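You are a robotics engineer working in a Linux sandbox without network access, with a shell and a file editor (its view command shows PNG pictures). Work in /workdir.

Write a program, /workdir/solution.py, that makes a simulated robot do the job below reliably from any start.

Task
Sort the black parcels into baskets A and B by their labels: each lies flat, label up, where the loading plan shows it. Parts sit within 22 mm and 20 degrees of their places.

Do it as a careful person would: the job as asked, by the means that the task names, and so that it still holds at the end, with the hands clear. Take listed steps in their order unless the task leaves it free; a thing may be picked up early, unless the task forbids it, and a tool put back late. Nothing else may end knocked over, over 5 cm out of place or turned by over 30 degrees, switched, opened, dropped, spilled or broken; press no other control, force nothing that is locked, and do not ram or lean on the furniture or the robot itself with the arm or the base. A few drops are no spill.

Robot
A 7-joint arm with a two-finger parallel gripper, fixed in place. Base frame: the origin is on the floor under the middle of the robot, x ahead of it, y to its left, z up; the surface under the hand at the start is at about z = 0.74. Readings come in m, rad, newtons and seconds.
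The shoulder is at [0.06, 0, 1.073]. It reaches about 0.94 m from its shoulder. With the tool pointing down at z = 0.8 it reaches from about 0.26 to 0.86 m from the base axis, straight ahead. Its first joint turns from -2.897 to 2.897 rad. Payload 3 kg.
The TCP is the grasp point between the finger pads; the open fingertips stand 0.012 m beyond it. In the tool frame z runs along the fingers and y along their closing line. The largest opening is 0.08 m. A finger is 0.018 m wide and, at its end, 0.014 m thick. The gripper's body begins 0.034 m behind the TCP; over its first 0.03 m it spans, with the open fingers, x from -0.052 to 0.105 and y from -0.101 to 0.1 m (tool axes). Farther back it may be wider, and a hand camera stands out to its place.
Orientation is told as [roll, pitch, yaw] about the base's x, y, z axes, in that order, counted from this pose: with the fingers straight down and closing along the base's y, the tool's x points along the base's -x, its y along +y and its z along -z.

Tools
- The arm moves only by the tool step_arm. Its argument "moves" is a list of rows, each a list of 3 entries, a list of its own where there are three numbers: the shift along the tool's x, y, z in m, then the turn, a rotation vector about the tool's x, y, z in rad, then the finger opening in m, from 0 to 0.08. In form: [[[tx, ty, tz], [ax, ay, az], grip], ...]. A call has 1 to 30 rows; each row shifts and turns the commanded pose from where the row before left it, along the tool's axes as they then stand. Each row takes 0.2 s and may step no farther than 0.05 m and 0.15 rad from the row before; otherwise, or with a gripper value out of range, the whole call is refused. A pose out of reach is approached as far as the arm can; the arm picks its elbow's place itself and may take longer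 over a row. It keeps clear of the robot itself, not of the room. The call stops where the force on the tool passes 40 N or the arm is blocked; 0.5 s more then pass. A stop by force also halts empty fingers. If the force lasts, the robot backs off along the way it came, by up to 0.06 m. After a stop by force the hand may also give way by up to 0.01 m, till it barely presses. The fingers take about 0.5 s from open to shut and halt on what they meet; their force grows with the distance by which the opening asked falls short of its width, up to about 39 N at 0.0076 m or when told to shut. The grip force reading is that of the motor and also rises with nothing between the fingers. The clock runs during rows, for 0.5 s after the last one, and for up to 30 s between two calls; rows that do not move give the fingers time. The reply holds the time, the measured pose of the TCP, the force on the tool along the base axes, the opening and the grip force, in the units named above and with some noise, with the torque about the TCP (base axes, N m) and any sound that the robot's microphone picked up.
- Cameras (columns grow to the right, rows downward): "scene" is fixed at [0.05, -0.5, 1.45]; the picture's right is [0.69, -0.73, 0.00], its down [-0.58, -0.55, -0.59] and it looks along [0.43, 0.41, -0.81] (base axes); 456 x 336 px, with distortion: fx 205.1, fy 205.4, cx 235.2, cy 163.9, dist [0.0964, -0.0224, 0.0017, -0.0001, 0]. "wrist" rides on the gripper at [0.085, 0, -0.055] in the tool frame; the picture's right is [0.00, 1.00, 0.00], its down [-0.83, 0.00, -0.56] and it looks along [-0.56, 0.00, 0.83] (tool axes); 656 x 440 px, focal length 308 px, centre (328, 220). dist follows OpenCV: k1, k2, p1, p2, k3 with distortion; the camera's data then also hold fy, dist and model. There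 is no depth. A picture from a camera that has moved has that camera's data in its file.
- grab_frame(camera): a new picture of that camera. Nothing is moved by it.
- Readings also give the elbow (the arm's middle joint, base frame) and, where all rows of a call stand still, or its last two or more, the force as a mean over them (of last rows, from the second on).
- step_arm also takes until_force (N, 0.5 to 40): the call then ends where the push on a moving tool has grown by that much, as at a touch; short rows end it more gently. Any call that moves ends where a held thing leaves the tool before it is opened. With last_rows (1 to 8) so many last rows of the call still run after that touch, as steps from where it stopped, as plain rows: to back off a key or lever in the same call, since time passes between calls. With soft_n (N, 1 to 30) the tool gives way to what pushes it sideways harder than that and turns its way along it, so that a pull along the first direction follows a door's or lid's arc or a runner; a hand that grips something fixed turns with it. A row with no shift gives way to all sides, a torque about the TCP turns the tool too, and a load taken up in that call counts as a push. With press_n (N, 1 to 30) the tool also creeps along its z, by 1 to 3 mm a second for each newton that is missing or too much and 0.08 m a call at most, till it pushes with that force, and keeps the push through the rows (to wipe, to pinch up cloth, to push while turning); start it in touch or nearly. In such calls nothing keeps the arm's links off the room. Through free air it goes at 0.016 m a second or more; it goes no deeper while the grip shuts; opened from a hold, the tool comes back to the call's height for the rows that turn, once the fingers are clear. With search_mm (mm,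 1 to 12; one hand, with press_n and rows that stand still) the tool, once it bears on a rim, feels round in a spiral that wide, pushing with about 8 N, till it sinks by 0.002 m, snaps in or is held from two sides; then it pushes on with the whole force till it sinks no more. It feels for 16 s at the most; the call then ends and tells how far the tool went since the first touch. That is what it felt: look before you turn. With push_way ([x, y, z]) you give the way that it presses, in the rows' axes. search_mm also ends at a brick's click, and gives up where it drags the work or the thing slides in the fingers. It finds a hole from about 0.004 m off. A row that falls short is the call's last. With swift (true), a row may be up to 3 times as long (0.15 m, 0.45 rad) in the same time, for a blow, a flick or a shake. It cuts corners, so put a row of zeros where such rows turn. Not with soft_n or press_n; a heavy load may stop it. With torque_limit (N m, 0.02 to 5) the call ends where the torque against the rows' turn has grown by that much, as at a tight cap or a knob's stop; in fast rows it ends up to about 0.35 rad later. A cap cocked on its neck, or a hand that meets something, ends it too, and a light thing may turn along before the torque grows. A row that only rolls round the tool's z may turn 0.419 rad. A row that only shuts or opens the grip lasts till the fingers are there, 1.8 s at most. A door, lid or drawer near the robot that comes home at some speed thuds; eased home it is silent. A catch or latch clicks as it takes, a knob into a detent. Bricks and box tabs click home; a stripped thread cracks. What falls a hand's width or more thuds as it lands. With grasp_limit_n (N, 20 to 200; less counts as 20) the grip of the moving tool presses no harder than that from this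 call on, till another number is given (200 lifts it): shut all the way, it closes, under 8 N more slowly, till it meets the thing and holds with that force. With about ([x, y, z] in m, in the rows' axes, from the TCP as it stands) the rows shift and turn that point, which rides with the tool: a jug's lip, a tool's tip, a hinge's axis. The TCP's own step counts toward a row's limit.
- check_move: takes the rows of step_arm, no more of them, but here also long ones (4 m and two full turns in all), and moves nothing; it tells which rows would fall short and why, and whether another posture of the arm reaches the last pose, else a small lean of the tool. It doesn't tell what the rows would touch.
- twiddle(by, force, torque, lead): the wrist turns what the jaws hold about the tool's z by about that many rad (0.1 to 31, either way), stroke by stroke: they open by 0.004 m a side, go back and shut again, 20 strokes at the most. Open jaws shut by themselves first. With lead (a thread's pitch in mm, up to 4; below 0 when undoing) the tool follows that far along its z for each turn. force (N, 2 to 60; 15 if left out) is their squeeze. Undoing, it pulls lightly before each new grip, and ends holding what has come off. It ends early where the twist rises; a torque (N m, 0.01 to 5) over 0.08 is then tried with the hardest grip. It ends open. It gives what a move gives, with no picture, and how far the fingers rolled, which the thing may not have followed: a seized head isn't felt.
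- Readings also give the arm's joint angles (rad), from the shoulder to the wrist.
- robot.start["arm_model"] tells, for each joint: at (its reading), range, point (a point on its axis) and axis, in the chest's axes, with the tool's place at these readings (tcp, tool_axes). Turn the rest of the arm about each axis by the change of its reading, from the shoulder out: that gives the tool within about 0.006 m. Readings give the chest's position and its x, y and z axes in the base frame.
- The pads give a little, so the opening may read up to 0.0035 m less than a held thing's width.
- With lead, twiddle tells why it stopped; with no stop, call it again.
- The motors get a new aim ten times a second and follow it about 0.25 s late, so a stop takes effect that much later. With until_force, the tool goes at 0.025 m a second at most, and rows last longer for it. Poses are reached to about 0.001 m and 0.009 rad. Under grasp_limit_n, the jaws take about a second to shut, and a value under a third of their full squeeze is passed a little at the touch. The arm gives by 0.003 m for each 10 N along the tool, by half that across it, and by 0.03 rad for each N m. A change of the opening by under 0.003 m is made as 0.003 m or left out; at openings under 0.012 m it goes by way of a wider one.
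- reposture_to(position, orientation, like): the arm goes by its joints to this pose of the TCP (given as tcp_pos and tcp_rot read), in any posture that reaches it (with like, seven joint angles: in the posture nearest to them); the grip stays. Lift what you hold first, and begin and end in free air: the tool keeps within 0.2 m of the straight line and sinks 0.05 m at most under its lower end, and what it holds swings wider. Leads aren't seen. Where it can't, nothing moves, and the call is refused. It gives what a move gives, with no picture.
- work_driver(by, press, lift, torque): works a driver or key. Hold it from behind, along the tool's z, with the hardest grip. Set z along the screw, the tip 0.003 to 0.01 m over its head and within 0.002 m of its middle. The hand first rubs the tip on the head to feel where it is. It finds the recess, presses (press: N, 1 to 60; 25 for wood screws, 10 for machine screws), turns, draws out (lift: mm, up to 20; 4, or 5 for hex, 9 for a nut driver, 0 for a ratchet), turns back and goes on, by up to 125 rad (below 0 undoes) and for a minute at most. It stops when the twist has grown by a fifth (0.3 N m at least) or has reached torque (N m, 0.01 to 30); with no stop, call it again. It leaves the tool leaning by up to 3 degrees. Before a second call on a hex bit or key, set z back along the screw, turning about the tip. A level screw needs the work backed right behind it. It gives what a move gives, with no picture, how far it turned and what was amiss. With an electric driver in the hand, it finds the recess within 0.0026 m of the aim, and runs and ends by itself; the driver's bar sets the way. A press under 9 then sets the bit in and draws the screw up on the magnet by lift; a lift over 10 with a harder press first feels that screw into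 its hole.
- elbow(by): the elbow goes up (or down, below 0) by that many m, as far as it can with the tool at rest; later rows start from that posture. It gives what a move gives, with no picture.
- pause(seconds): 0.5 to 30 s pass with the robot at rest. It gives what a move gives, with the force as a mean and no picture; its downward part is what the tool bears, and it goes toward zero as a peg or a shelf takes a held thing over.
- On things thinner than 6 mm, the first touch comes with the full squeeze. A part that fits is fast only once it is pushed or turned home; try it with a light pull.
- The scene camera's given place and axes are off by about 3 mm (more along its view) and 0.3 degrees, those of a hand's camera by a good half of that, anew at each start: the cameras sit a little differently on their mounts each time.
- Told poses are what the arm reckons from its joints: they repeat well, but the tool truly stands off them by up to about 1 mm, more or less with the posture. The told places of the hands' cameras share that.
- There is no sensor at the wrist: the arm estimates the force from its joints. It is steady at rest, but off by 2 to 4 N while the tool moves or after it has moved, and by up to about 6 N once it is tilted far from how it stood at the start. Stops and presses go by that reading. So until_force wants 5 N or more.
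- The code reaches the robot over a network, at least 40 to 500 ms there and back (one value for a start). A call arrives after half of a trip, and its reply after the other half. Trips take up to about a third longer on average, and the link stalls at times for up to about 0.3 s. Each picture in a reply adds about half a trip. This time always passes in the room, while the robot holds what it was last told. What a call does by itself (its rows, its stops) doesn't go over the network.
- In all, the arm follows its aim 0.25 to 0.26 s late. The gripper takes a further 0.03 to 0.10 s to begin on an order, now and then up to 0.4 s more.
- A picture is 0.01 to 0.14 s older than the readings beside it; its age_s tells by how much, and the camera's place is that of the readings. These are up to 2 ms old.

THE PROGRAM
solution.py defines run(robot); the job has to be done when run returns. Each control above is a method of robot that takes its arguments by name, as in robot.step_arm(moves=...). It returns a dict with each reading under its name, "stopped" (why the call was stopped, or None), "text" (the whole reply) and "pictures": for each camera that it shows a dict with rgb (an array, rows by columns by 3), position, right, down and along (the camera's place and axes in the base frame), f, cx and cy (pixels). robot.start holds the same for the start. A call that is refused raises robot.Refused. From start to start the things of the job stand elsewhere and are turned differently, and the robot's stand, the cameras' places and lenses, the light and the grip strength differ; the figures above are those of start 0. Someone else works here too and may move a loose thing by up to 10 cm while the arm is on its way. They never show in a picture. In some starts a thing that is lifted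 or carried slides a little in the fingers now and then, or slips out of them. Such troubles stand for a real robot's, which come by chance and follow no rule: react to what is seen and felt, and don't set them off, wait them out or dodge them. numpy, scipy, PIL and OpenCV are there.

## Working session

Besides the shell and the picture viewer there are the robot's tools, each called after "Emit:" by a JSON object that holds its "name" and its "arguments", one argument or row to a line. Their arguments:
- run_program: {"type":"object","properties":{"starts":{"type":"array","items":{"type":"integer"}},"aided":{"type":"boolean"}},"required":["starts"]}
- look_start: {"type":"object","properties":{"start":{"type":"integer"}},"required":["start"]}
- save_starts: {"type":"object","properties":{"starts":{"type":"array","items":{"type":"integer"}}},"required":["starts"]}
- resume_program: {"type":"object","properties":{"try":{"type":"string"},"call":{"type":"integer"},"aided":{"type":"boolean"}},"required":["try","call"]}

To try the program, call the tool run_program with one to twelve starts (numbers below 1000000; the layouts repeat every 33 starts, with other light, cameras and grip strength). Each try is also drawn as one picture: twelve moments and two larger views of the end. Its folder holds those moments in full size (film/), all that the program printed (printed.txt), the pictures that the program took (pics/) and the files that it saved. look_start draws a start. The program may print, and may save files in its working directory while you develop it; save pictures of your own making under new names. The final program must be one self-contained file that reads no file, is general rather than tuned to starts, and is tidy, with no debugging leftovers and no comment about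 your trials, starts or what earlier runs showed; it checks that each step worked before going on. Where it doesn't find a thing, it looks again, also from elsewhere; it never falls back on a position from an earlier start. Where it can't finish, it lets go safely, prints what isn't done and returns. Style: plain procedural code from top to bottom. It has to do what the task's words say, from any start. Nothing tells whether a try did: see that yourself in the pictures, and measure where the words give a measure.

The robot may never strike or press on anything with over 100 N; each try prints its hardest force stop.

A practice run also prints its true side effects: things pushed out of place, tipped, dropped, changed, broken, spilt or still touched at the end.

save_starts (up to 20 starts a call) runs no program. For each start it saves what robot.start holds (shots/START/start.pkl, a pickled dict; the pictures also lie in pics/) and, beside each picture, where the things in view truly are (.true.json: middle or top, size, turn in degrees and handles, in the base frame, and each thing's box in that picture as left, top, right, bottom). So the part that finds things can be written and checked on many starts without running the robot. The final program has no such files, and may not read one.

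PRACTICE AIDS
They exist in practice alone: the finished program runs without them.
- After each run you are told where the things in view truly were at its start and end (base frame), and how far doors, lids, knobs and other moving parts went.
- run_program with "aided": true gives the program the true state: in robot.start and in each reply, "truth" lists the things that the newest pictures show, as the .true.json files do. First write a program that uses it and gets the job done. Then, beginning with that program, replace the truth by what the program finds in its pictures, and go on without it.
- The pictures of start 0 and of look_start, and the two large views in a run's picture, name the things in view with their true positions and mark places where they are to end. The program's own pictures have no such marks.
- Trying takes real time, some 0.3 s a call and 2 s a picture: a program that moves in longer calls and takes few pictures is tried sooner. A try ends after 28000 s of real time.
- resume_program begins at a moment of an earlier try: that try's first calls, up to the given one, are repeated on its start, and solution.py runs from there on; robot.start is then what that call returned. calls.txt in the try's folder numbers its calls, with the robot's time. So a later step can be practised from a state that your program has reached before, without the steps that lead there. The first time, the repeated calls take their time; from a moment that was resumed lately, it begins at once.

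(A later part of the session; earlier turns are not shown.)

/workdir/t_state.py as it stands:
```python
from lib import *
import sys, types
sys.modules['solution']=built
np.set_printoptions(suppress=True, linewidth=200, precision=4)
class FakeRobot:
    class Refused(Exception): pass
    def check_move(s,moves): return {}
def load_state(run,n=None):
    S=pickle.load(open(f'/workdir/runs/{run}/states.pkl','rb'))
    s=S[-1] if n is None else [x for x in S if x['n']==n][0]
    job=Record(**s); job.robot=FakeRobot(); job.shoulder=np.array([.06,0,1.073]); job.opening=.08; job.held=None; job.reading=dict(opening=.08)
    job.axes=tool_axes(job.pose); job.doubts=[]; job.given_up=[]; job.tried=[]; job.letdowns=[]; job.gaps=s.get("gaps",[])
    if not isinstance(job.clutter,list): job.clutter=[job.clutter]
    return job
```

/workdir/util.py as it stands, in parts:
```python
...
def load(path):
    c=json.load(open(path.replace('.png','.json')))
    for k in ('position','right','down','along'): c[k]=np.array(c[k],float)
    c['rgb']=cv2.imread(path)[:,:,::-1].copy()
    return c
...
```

```bash
cd /workdir && for r in 15 16 17 18 19; do echo "--- $r"; grep -n "Trying again\|LEANT\|stopped:\|Stopped\|short:" runs/020_start$r/printed.txt | grep -v "force on the tool changed by as much" | cut -c1-190 | head -30; done; OMP_NUM_THREADS=1 python3 t_arm.py 020_start15 020_start16 020_start17 020_start18 020_start19 2>&1 | tail -30
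```

```text
--- 15
60:Trying again: the fingers met something on their way to a parcel.
--- 16
--- 17
40:   #332 short: row 4, 5, 6, 7 (row 4: joint 2, 7 at its end (1 is at the shoulder); short by 0.001 m and 0.07 rad; another po
41:   #333 short: row 4, 5, 6, 7 (row 4: joint 2, 7 at its end (1 is at the shoulder); short by 0.001 m and 0.07 rad; no clear p
49:Trying again: a move ended early (None).
--- 18
32:   #330 short: row 4, 5, 6, 7, 8 (row 4: joint 2, 7 at its end (1 is at the shoulder); short by 0.003 m and 0.209 rad; anothe
33:   #331 short: row 4, 5, 6, 7 (row 4: joint 2, 7 at its end (1 is at the shoulder); short by 0.003 m and 0.209 rad; no clear 
--- 19
32:Trying again: the parcel met something on its way down.
45:   #438 stopped: stopped in row 25: the held thing left the tool; the commanded pose is now the measured one [0.1452, 0.5882, 0.8401] [-1.3, 0.2, 2.8]
46:Trying again: a move ended early (stopped in row 25: the held thing left the tool; the commanded pose is now the measured one).
51:   #470 short: row 2, 3, 4 (row 2: joint 5, 6 at its end (1 is at the shoulder); short by 0.019 m and 0.227 rad; another post
52:   #471 short: row 2, 3, 4 (row 2: joint 5, 6 at its end (1 is at the shoulder); short by 0.019 m and 0.227 rad; another post
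53:   #472 short: row 2, 3, 4 (row 2: joint 5, 6 at its end (1 is at the shoulder); short by 0.019 m and 0.227 rad; another post
54:   #473 short: row 2, 3, 4 (row 2: joint 5, 6 at its end (1 is at the shoulder); short by 0.019 m and 0.227 rad; another post
55:   #474 short: row 2, 3, 4 (row 2: joint 5, 6 at its end (1 is at the shoulder); short by 0.019 m and 0.227 rad; another post
56:   #475 short: row 2, 3, 4 (row 2: joint 5, 6 at its end (1 is at the shoulder); short by 0.022 m and 0.297 rad; another post
57:   #476 short: row 2, 3, 4 (row 2: joint 5, 6 at its end (1 is at the shoulder); short by 0.029 m and 0.384 rad; another post
58:   #477 short: row 2, 3, 4 (row 2: joint 5, 6 at its end (1 is at the shoulder); short by 0.037 m and 0.506 rad; another post
59:   #478 short: row 2, 3, 4 (row 2: joint 5, 6 at its end (1 is at the shoulder); short by 0.046 m and 0.611 rad; another post
85:   #721 stopped: stopped in row 11: the held thing left the tool; the commanded pose is now the measured one [0.6467, 0.1521, 0.8716] [-1.8, 2.0, -0.1]
86:Trying again: a move ended early (stopped in row 11: the held thing left the tool; the commanded pose is now the measured one).
93:   #814 stopped: stopped in row 15: the held thing left the tool; the commanded pose is now the measured one [0.5217, 0.1393, 0.878] [-0.3, 2.0, 2.2]
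94:Trying again: a move ended early (stopped in row 15: the held thing left the tool; the commanded pose is now the measured one).
104:   #921 stopped: stopped in row 5: the held thing left the tool; the commanded pose is now the measured one [0.6397, -0.0033, 0.8699] [-1.2, 1.8, 1.8]
105:Trying again: a move ended early (stopped in row 5: the held thing left the tool; the commanded pose is now the measured one).
run n pos tilt rel | gap part table | rollerr bend q6 swivel model
start15 659 [374, -16, 759] -30 37 34 1 101 44 -3 -8 -23 16
start17 463 [337, 277, 769] 0 -74 34 1 180 -11 73 64 31 11
start15 513 [-377, 179, 759] -30 -17 35 1 90 26 1 -6 17 4
start15 660 [374, -15, 760] -30 37 35 1 102 44 -3 -8 -23 20
start17 464 [337, 277, 757] 0 106 35 1 169 -11 74 63 31 12
start17 465 [337, 277, 757] 0 106 35 1 170 -11 74 63 31 12
start19 414 [-449, 12, 759] -30 9 36 0 89 41 -10 -18 10 10
start19 415 [-449, 12, 759] -30 9 36 0 89 41 -10 -18 10 10
start19 465 [-374, 19, 795] -45 -21 38 0 70 -30 -22 -30 24 11
start19 467 [-374, 20, 794] -45 -20 38 0 70 -30 -22 -30 24 10
start19 466 [-374, 19, 795] -45 -20 39 0 71 -30 -22 -29 24 11
start15 512 [-376, 174, 769] -30 -17 41 1 101 26 1 -6 17 14
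start15 658 [374, -15, 767] -30 37 42 1 109 43 -3 -7 -24 21
start19 413 [-447, 8, 770] -30 8 43 0 100 41 -10 -18 9 17
bend -90 -20 15 rollerr [-96.   -95.44 -91.   -29.28 -29.  ] swivel [24. 24. 32. 46. 46.]
bend -20 -5 10 rollerr [-54.   -54.    32.    41.82  42.  ] swivel [-43.   -43.     9.5   21.02  23.  ]
bend -5 5 39 rollerr [-66.   -62.96  -5.    44.24  45.  ] swivel [-45. -45.   1.  47.  47.]
bend 5 20 374 rollerr [-56.   -51.    -3.    51.54  54.  ] swivel [-89.   -66.     1.    28.54  46.  ]
bend 20 40 813 rollerr [-50.   -40.    -3.    32.76  38.  ] swivel [-86. -25.   2.  27.  55.]
bend 40 60 482 rollerr [-42. -31.  -2.  38.  42.] swivel [-64.   -34.38   0.5   35.38  44.  ]
bend 60 180 430 rollerr [-37.   -26.    -3.    38.42  41.  ] swivel [-71.   -62.42   1.    40.    56.  ]
barred now
```

View /workdir/runs/020_start19/film.png

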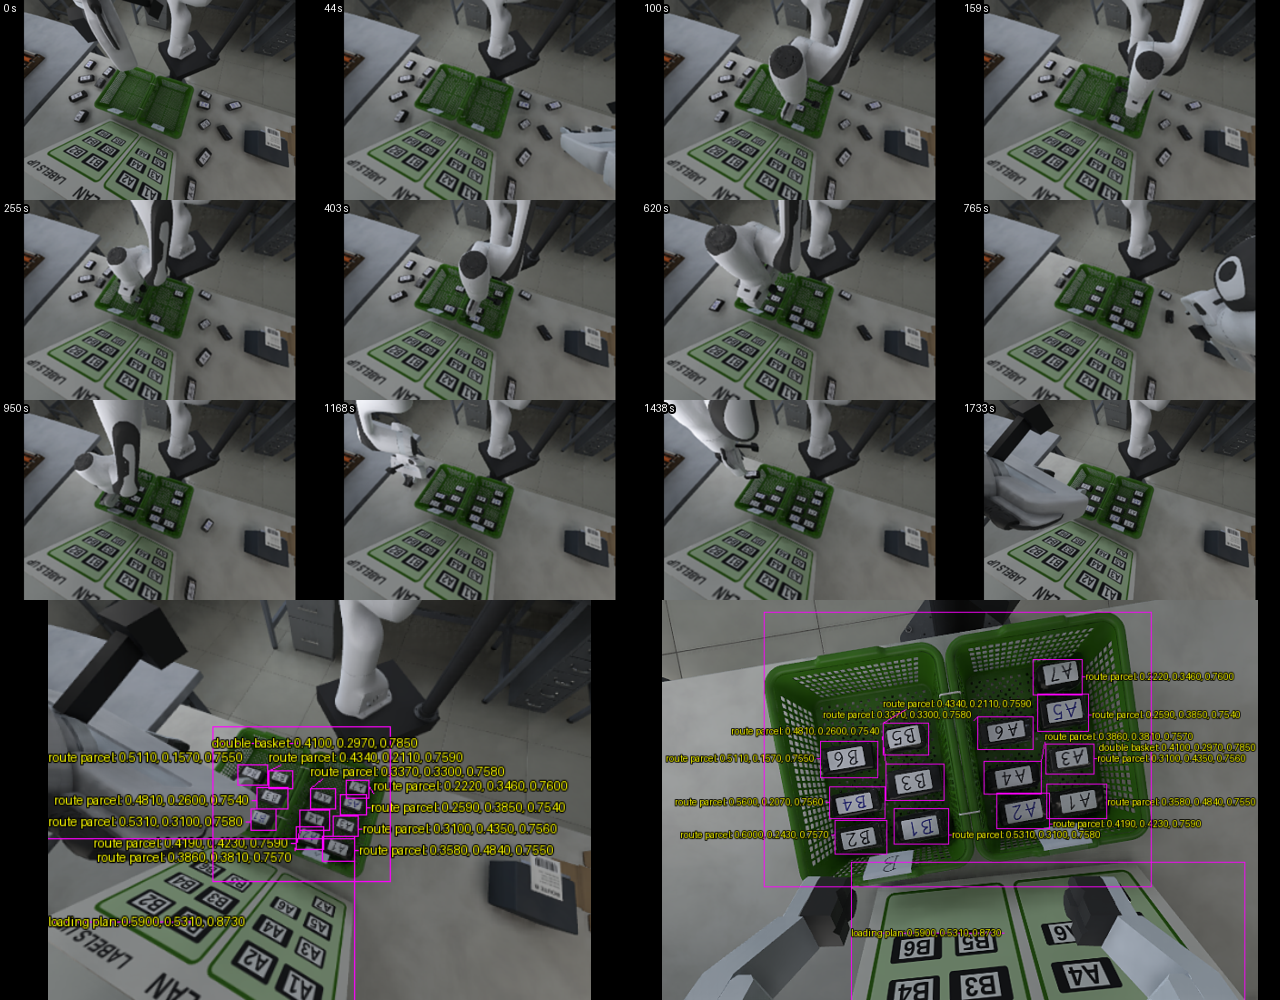

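```bash
cd /workdir && sed -n 52,64p runs/020_start15/printed.txt | cut -c1-200; echo ----; sed -n 36,56p runs/020_start17/printed.txt | cut -c1-220; echo ----; sed -n 27,50p runs/020_start19/printed.txt | cut -c1-220; cat pic.py; sed -n 575,590p runs/020_start15/calls.txt | cut -c1-200
```

```text
== #505 t=844 cpu=43 n=13 carry A6 [-381.  199.  755.] yaw -78 up [0. 0. 1.] size [78. 36. 30.] | [(-377, 180, 759, 102, -30), (-381, 56, 759, 72, -30)]
== #526 t=879 cpu=45 n=13 stow A6 [-377.   75.  755.] yaw -108 up [0. 0. 1.] size [78. 36. 30.] | [(-377, 75, 756, -108, 0), (-75, -26, 759, 0, 0)]
in hand: no label
hover rim [ 0.2 -1.1  0.3] 0.62
== #555 t=932 cpu=58 n=13 carry None [289. -72. 754.] yaw -97 up [ 0.  0. -1.] size [65. 37. 27.] | [(289, -72, 759, 173, -18), (375, 75, 759, -157, -18)]
refit [-1.6  0.  -0.2] 0.2 [-0.4 -0.  -0.3] [0.8  0.84 0.9  0.94]
refit [-2.   1.9  0.1] 0.5 [ 0.8 -0.1  0.2] [0.71 0.81 0.87 0.97]
== #576 t=974 cpu=69 n=13 stow B6 [349. -98. 752.] yaw -86 up [0. 0. 1.] size [79. 44. 25.] | [(349, -98, 756, -86, 0), (170, -26, 759, 0, 0)]
Trying again: the fingers met something on their way to a parcel.
unwind [ 0.74  0.9  -1.93  2.22  0.84  1.42  1.54] [-1.43 -0.24  0.49  2.28  0.13  1.08  2.08]
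== #599 t=1030 cpu=82 n=13 stow B6 [403. -85. 752.] yaw -87 up [0. 0. 1.] size [79. 44. 25.] | [(403, -85, 756, -87, 0), (170, -26, 759, 0, 0)]
in hand: no label
hover rim [-0.3 -0.7  0.1] 0.81
----
refit [-1.  -0.3  0.3] 0.2 [-1.5  1.6  0.5] [0.76 0.8  0.94 0.97]
== #309 t=534 cpu=31 n=14 carry None [350. 150. 753.] yaw -62 up [ 0.  0. -1.] size [65. 37. 27.] | [(358, 135, 759, -62, 45), (-397, 5, 789, -122, -45)]
refit [1.5 2.4 0. ] 1.3 [1.2 0.4 0. ] [0.77 0.83 0.92 0.95]
refit [-0.5 -2.6  0. ] 1.1 [ 0.1 -0.5 -0.4] [0.27 0.33 0.72 0.9 ]
   #332 short: row 4, 5, 6, 7 (row 4: joint 2, 7 at its end (1 is at the shoulder); short by 0.001 m and 0.07 rad; another po
   #333 short: row 4, 5, 6, 7 (row 4: joint 2, 7 at its end (1 is at the shoulder); short by 0.001 m and 0.07 rad; no clear p
== #334 t=586 cpu=33 n=14 carry None [-399.    0.  773.] yaw -30 up [ 1. -0.  0.] size [66. 37. 27.] | [(-399, 0, 790, 59, 0), (-400, 0, 790, 89, 0)]
refit [ 0.9  1.5 -0.2] 0.5 [-0.5 -0.1 -0.6] [0.28 0.32 0.65 0.76]
refit [-0.4 -0.6  0.3] 0.8 [0.6 0.5 0.2] [0.34 0.34 0.93 0.9 ]
== #356 t=624 cpu=35 n=14 carry None [-400.    2.  773.] yaw -125 up [ 1. -0.  0.] size [66. 37. 26.] | [(-400, -5, 790, 89, -45), (-459, -89, 759, -121, 45)]
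refit [-0.6 -0.7  0.1] 0.1 [ 0.2  0.1 -0.7] [0.28 0.3  0.69 0.77]
unwind [ 0.88  0.98  1.59  1.62 -1.33  1.83 -0.93] [ 1.77  0.28  0.17  1.7  -0.5   1.26 -1.28]
== #380 t=670 cpu=37 n=13 carry B3 [431.  12. 751.] yaw 93 up [0. 0. 1.] size [86. 45. 22.] | [(431, 12, 756, 93, 0), (375, 75, 756, 63, 0)]
Trying again: a move ended early (None).
== #395 t=695 cpu=39 n=13 carry B3 [431.  12. 751.] yaw 93 up [0. 0. 1.] size [86. 45. 22.] | [(431, 12, 756, 93, 0), (350, 75, 756, -147, 0)]
== #416 t=733 cpu=40 n=13 stow B3 [351.  76. 751.] yaw -147 up [0. 0. 1.] size [86. 45. 22.] | [(351, 76, 756, 33, 0), (75, 27, 759, -180, 0)]
in hand [ 6.9 -1.3  3.2] 3.2
hover rim [-0.2  0.2  0.3] 0.65
== #441 t=778 cpu=44 n=13 drag A7 [293. 309. 756.] yaw 178 up [0. 0. 1.] size [67. 41. 33.] | [(295, 306, 787, 120, -17), (345, 256, 787, 120, -17)]
== #456 t=805 cpu=45 n=13 stow A7 [340. 277. 756.] yaw 178 up [0. 0. 1.] size [67. 41. 33.] | [(340, 277, 757, -2, 0), (-170, -27, 760, -180, 0)]
refit [-0.4  2.3 -0.6] 3.9 [-2.3  0.1 -1.3] [0.26 0.33 0.49 0.63]
----
hover rim [-1.  -0.1 -0. ] 1.0
== #269 t=450 cpu=21 n=13 push A1 [-169.   26.  755.] yaw 0 up [0. 0. 1.] size [83. 41. 24.] | [(-169, -27, 759, -180, 0), (-169, 27, 759, -180, 0), (-169, -1, 759, -180, 0), (-169, 27, 759, -180, 0)]
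== #286 t=480 cpu=22 n=13 stow A5 [480. -95. 751.] yaw -87 up [0. 0. 1.] size [70. 45. 23.] | [(480, -95, 756, 93, 0), (-170, -27, 759, -180, 0)]
in hand [-1.6 -1.2 -1. ] -0.2
hover rim [-1.2  0.3 -0.1] 1.0
Trying again: the parcel met something on its way down.
== #344 t=580 cpu=28 n=13 stow B3 [439.   8. 751.] yaw 35 up [0. 0. 1.] size [86. 45. 22.] | [(439, 8, 756, -145, 0), (75, 24, 759, 180, 0)]
in hand: no label
hover rim [-2.6  0.2  0.6] 0.77
== #369 t=624 cpu=30 n=13 stow A5 [375. 176. 751.] yaw -87 up [0. 0. 1.] size [70. 45. 22.] | [(375, 176, 756, 93, 0), (-170, -22, 759, -180, 0)]
in hand [-1.5 -1.5 -0.7] -0.5
hover rim [-0.7  1.  -0.2] 1.0
== #393 t=663 cpu=32 n=13 push A5 [-169.  -28.  754.] yaw 0 up [0. 0. 1.] size [70. 45. 22.] | [(-169, 15, 759, -180, 0), (-169, -6, 759, -180, 0)]
== #406 t=685 cpu=33 n=13 carry None [-464.   27.  753.] yaw -46 up [ 0.  0. -1.] size [72. 36. 27.] | [(-451, 13, 759, 134, -30), (-423, 5, 796, 74, 60)]
refit [-1.  -1.2 -0. ] 0.0 [ 1.4  0.9 -0. ] [0.67 0.71 0.88 0.88]
refit [-1.2 -0.8 -0.2] 1.6 [-0.3 -1.  -0. ] [0.34 0.37 0.9  0.95]
== #427 t=720 cpu=35 n=13 carry None [-425.    1.  776.] yaw -118 up [ 1. -0.  0.] size [73. 37. 27.] | [(-427, -5, 797, 74, -45), (-395, 20, 759, -166, 45)]
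refit [-0.9 -1.2 -0.1] 1.8 [-0.3 -0.8 -0.5] [0.34 0.37 0.74 0.8 ]
   #438 stopped: stopped in row 25: the held thing left the tool; the commanded pose is now the measured one [0.1452, 0.5882, 0.8401] [-1.3, 0.2, 2.8]
Trying again: a move ended early (stopped in row 25: the held thing left the tool; the commanded pose is now the measured one).
unwind [ 0.74  0.95  1.44  1.47 -1.32  2.22 -0.56] [ 1.77  0.4  -0.16  1.55 -0.56  1.66 -0.9 ]
   merits 0.8 0.78 blob [-378.  -29.  753.] [ 0.  0. -1.] [73. 37. 27.] 3.0 0.96
== #452 t=765 cpu=39 n=13 carry None [-378.  -29.  753.] yaw 99 up [ 0.  0. -1.] size [73. 37. 27.] | [(-381, -9, 759, 99, 45), (-374, 20, 797, 99, -45)]
refit [-1.7 -0.6  0.1] 0.4 [-0.5  0.4  0.1] [0.79 0.82 0.91 0.93]
import glob,sys,os
def pics_of(run):
    calls=[int(l.split()[0]) for l in open(f'runs/{run}/calls.txt') if 'grab_frame' in l]
    files=sorted((f for f in glob.glob(f'runs/{run}/pics/*.png') if not os.path.basename(f).startswith('000_')),key=lambda f:int(os.path.basename(f).split('_')[0]))
    assert len(calls)==len(files),(len(calls),len(files))
    return dict(zip(calls,files))
if __name__=='__main__':
    from sheet import sheet
    P=pics_of(sys.argv[1]); a,b=int(sys.argv[2]),int(sys.argv[3])
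    sel=[(c,f) for c,f in P.items() if a<=c<=b]; print([(c,os.path.basename(f)) for c,f in sel])
    cols=int(sys.argv[4]) if len(sys.argv)>4 else 3
    sheet([f for c,f in sel],'v/a.png',cols,1500//cols if cols>2 else 656)
575 974.6 s grab_frame
576 985.6 s check_move
577 986.0 s check_move
578 992.7 s step_arm
579 996.8 s step_arm
580 997.0 s grab_frame
581 998.7 s step_arm
582 998.9 s check_move
583 1000.8 s step_arm
584 1003.0 s step_arm
585 1003.9 s step_arm
586 1006.0 s step_arm
587 1007.1 s step_arm
588 1009.2 s step_arm
589 1016.3 s reposture_to
590 1016.6 s check_move
```

```bash
cd /workdir && python3 pic.py 020_start15 570 612 3 && cp v/a.png v/a15.png; python3 - <<'EOF'
import pickle,numpy as np
np.set_printoptions(suppress=True,linewidth=200,precision=3)
for run,a,b in (('020_start15',578,590),('020_start17',378,396),('020_start19',296,312)):
    print(run)
    for n,t,p,r,j,o in pickle.load(open(f'runs/{run}/joints.pkl','rb')):
        if a<=n<=b: print(n,round(t,1),np.array(p),np.array(r),np.array(j),o)
EOF
```

```text
[(575, '629_wrist.png'), (580, '635_wrist.png'), (592, '647_wrist.png'), (595, '650_wrist.png'), (598, '653_wrist.png'), (603, '659_wrist.png'), (612, '668_wrist.png')]
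020_start15
578 992.7 [ 0.404 -0.371  0.847] [ 0.004  0.147 -1.381] [ 0.342  0.81  -1.206  2.21   1.016  1.049 -0.138] 0.0795
579 996.8 [ 0.352 -0.379  0.817] [ 0.     0.    -3.058] [ 0.435  1.004 -1.264  2.347  1.321  0.977  1.311] 0.0795
581 998.7 [ 0.352 -0.379  0.817] [ 0.     0.    -3.058] [ 0.435  1.004 -1.264  2.349  1.321  0.977  1.311] 0.0618
583 1000.8 [ 0.353 -0.378  0.801] [ 0.     0.    -3.081] [ 0.41   1.018 -1.22   2.339  1.356  0.958  1.321] 0.0618
584 1003.0 [ 0.352 -0.379  0.776] [ 0.     0.    -3.089] [ 0.37   1.056 -1.157  2.316  1.415  0.937  1.304] 0.0618
585 1003.9 [ 0.353 -0.378  0.776] [ 0.     0.    -3.089] [ 0.372  1.056 -1.157  2.316  1.415  0.939  1.307] 0.0618
586 1006.0 [ 0.353 -0.378  0.859] [ 0.     0.    -3.089] [ 0.508  0.965 -1.382  2.37   1.229  1.03   1.382] 0.0618
587 1007.1 [ 0.353 -0.378  0.859] [ 0.     0.    -3.089] [ 0.508  0.965 -1.382  2.37   1.229  1.03   1.382] 0.0798
588 1009.2 [ 0.353 -0.377  1.081] [ 0.     0.    -3.089] [ 0.737  0.901 -1.932  2.22   0.836  1.415  1.539] 0.0798
020_start17
378 666.9 [-0.084  0.618  1.08 ] [ 0.     0.431 -2.894] [ 0.883  0.984  1.588  1.616 -1.326  1.827 -0.93 ] 0.08
382 678.3 [0.651 0.068 0.813] [0.004 0.    0.833] [ 0.593  0.607 -0.475  2.021  0.469  0.621 -1.03 ] 0.08
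383 679.2 [0.651 0.068 0.813] [0.004 0.    0.833] [ 0.593  0.607 -0.475  2.021  0.469  0.621 -1.03 ] 0.08
384 681.0 [0.651 0.068 0.859] [0.004 0.    0.833] [ 0.658  0.522 -0.553  2.033  0.424  0.7   -0.998] 0.08
385 682.0 [0.651 0.068 0.859] [0.004 0.    0.833] [ 0.658  0.52  -0.553  2.035  0.424  0.7   -0.998] 0.08
387 685.2 [0.652 0.079 0.961] [-0.002  0.215  1.41 ] [ 0.747  0.363 -0.607  1.951  0.     0.956 -1.248] 0.08
390 690.2 [0.661 0.07  0.962] [-0.002  0.206  0.105] [ 0.761  0.518 -0.749  1.765  0.353  1.222 -0.22 ] 0.08
393 695.1 [0.654 0.059 0.962] [-0.003  0.213 -1.206] [ 0.874  0.475 -0.918  1.916  0.644  1.108  0.855] 0.08
020_start19
297 503.2 [0.273 0.398 0.882] [ 0.003 -0.005  2.356] [ 0.565  0.073  0.504  2.562 -0.059  0.518 -1.236] 0.0445
300 506.5 [0.275 0.401 0.833] [-0.005  0.002  2.363] [ 0.607  0.234  0.431  2.543 -0.264  0.393 -1.093] 0.0444
301 510.2 [0.275 0.402 0.766] [ 0.    -0.005  2.363] [ 0.754  0.433  0.248  2.492 -0.412  0.246 -0.984] 0.0444
302 511.5 [0.276 0.401 0.765] [-0.002 -0.007  2.363] [ 0.752  0.435  0.248  2.491 -0.412  0.244 -0.986] 0.0444
303 512.4 [0.276 0.401 0.765] [-0.002 -0.007  2.363] [ 0.752  0.435  0.248  2.491 -0.414  0.244 -0.984] 0.0444
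304 514.6 [0.275 0.401 0.86 ] [ 0.007 -0.003  2.361] [ 0.585  0.154  0.471  2.545 -0.145  0.469 -1.182] 0.0444
307 520.3 [0.799 0.157 0.791] [ 0.    -0.005  0.833] [ 0.227  1.021 -0.026  1.211  0.031  0.906 -0.641] 0.0444
308 522.5 [0.799 0.156 0.763] [ 0.    -0.005  0.833] [ 0.223  1.079 -0.024  1.178  0.031  0.88  -0.641] 0.0444
309 524.0 [0.8   0.156 0.762] [-0.002 -0.005  0.833] [ 0.223  1.084 -0.024  1.175  0.03   0.88  -0.641] 0.0444
310 525.1 [0.8   0.156 0.763] [ 0.    -0.005  0.833] [ 0.223  1.082 -0.024  1.175  0.03   0.881 -0.641] 0.0444
311 526.6 [0.8   0.156 0.763] [ 0.    -0.005  0.833] [ 0.223  1.082 -0.024  1.175  0.03   0.881 -0.641] 0.0604
312 529.4 [0.8   0.156 0.868] [ 0.    -0.005  0.833] [ 0.222  0.89  -0.021  1.237  0.021  1.009 -0.637] 0.0604
```

View /workdir/v/a15.png

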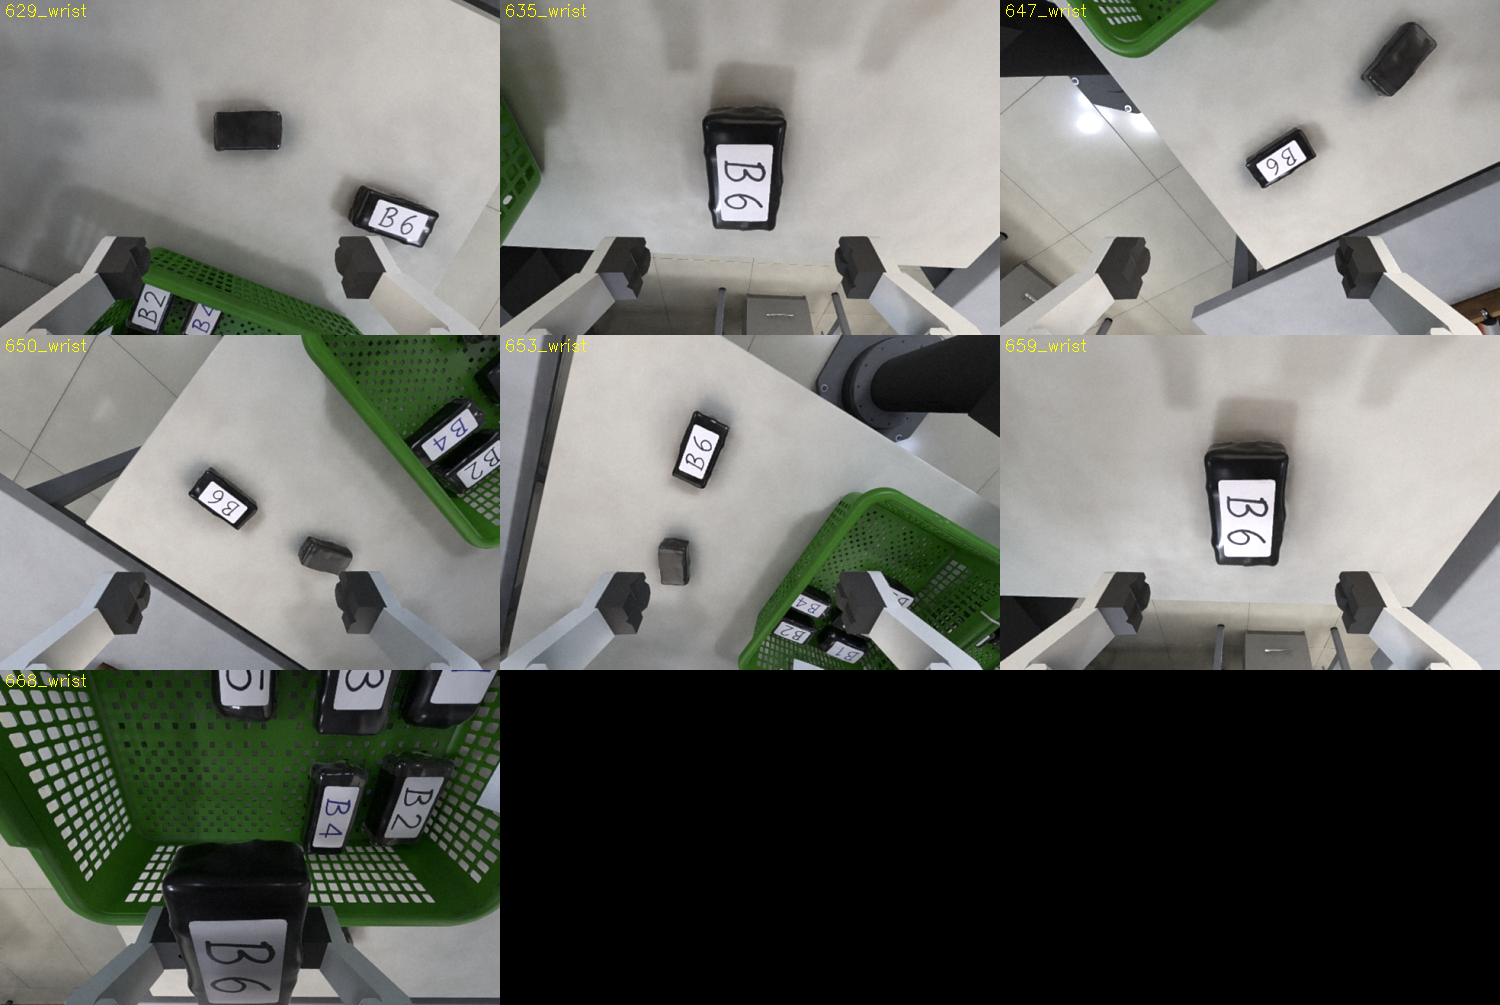

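```bash
cd /workdir && sed -n 1,28p runs/020_start19/printed.txt | cut -c1-150; python3 pic.py 020_start19 280 392 4
```

```text
basket [  0.4098   0.296  -44.9013] [ 0.  -0.4 -1.2  2.4 -2.5 -0.2] 1.0 tags 2.05
   merits 0.57 0.57 blob [-464.   27.  753.] [ 0.  0. -1.] [72. 36. 27.] 2.5 0.77
   merits 0.61 0.57 blob [338.   2. 754.] [ 0.  0. -1.] [64. 35. 27.] 2.0 0.95
== #44 t=62 cpu=7 n=13 stow A2 [-330.  -84.  756.] yaw 5 up [0. 0. 1.] size [75. 44. 32.] | [(-320, -83, 756, 5, 0), (-72, 27, 759, 0, 0)]
in hand: no label
hover rim [-0.3 -1.6  0.3] 0.52
== #68 t=104 cpu=8 n=13 push A2 [-82.  27. 759.] yaw 0 up [-0. -0.  1.] size [75. 44. 32.] | [(-82, -27, 759, 0, 0), (-82, 27, 759, 0, 0), (-82, -1, 7
== #85 t=134 cpu=9 n=13 stow A7 [306. 220. 756.] yaw -86 up [0. 0. 1.] size [66. 41. 31.] | [(307, 210, 756, 94, 0), (-160, -27, 759, -180, 0)]
in hand: no label
hover rim [-2.1  1.  -0. ] 1.0
== #109 t=174 cpu=11 n=13 push A7 [-169.  -26.  759.] yaw 0 up [0. 0. 1.] size [66. 41. 32.] | [(-169, 27, 759, -180, 0), (-169, -27, 759, -180, 0), (
== #126 t=203 cpu=11 n=13 stow B1 [-494. -144.  754.] yaw -144 up [0. 0. 1.] size [82. 44. 27.] | [(-494, -144, 756, 36, 0), (75, 26, 759, -180, 0)]
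in hand: no label
hover rim [-2.3  1.1  0.7] 0.64
== #150 t=245 cpu=13 n=13 push B1 [ 76.  26. 758.] yaw 0 up [0. 0. 1.] size [82. 44. 30.] | [(76, -27, 759, -180, 0), (76, 27, 759, -180, 0), (76, -1,
== #167 t=274 cpu=13 n=13 stow B5 [-357.   24.  755.] yaw 53 up [0. 0. 1.] size [66. 40. 30.] | [(-357, 24, 756, -127, 0), (75, -27, 759, -180, 0)]
in hand: no label
hover rim [-0.7  0.3 -0.1] 0.87
== #191 t=313 cpu=15 n=13 push B5 [ 77. -27. 758.] yaw 1 up [0. 0. 1.] size [66. 40. 30.] | [(77, 16, 759, -180, 0), (77, -8, 759, -180, 0)]
== #204 t=335 cpu=16 n=13 stow A4 [-382.  181.  753.] yaw -117 up [0. 0. 1.] size [85. 39. 27.] | [(-382, 181, 756, -117, 0), (-75, 27, 759, 0, 0)]
in hand: no label
hover rim [-0.  -0.9  0.3] 0.55
unwind [ 1.74 -0.46 -0.92  2.37  0.01  1.03  1.65] [ 0.94 -0.27 -0.18  2.36  0.37  1.09  1.37]
== #231 t=384 cpu=17 n=13 push A4 [-76.  25. 757.] yaw 0 up [0. 0. 1.] size [85. 39. 28.] | [(-76, -17, 759, 0, 0), (-76, 8, 759, 0, 0)]
== #244 t=406 cpu=19 n=13 stow A1 [405. 127. 752.] yaw 52 up [0. 0. 1.] size [83. 41. 24.] | [(405, 127, 756, -128, 0), (-170, 26, 759, -180, 0)]
in hand [-0.7 -1.3 -1. ] 0.3
hover rim [-1.  -0.1 -0. ] 1.0
== #269 t=450 cpu=21 n=13 push A1 [-169.   26.  755.] yaw 0 up [0. 0. 1.] size [83. 41. 24.] | [(-169, -27, 759, -180, 0), (-169, 27, 759, -180, 0), (
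[(285, '327_wrist.png'), (289, '331_wrist.png'), (298, '341_wrist.png'), (316, '360_wrist.png'), (319, '363_wrist.png'), (322, '366_wrist.png'), (325, '369_wrist.png'), (328, '373_wrist.png'), (331, '376_wrist.png'), (334, '379_wrist.png'), (337, '382_wrist.png'), (340, '385_wrist.png'), (343, '388_wrist.png'), (348, '394_wrist.png'), (357, '403_wrist.png'), (368, '415_wrist.png'), (372, '419_wrist.png'), (381, '428_wrist.png'), (392, '440_wrist.png')]
```

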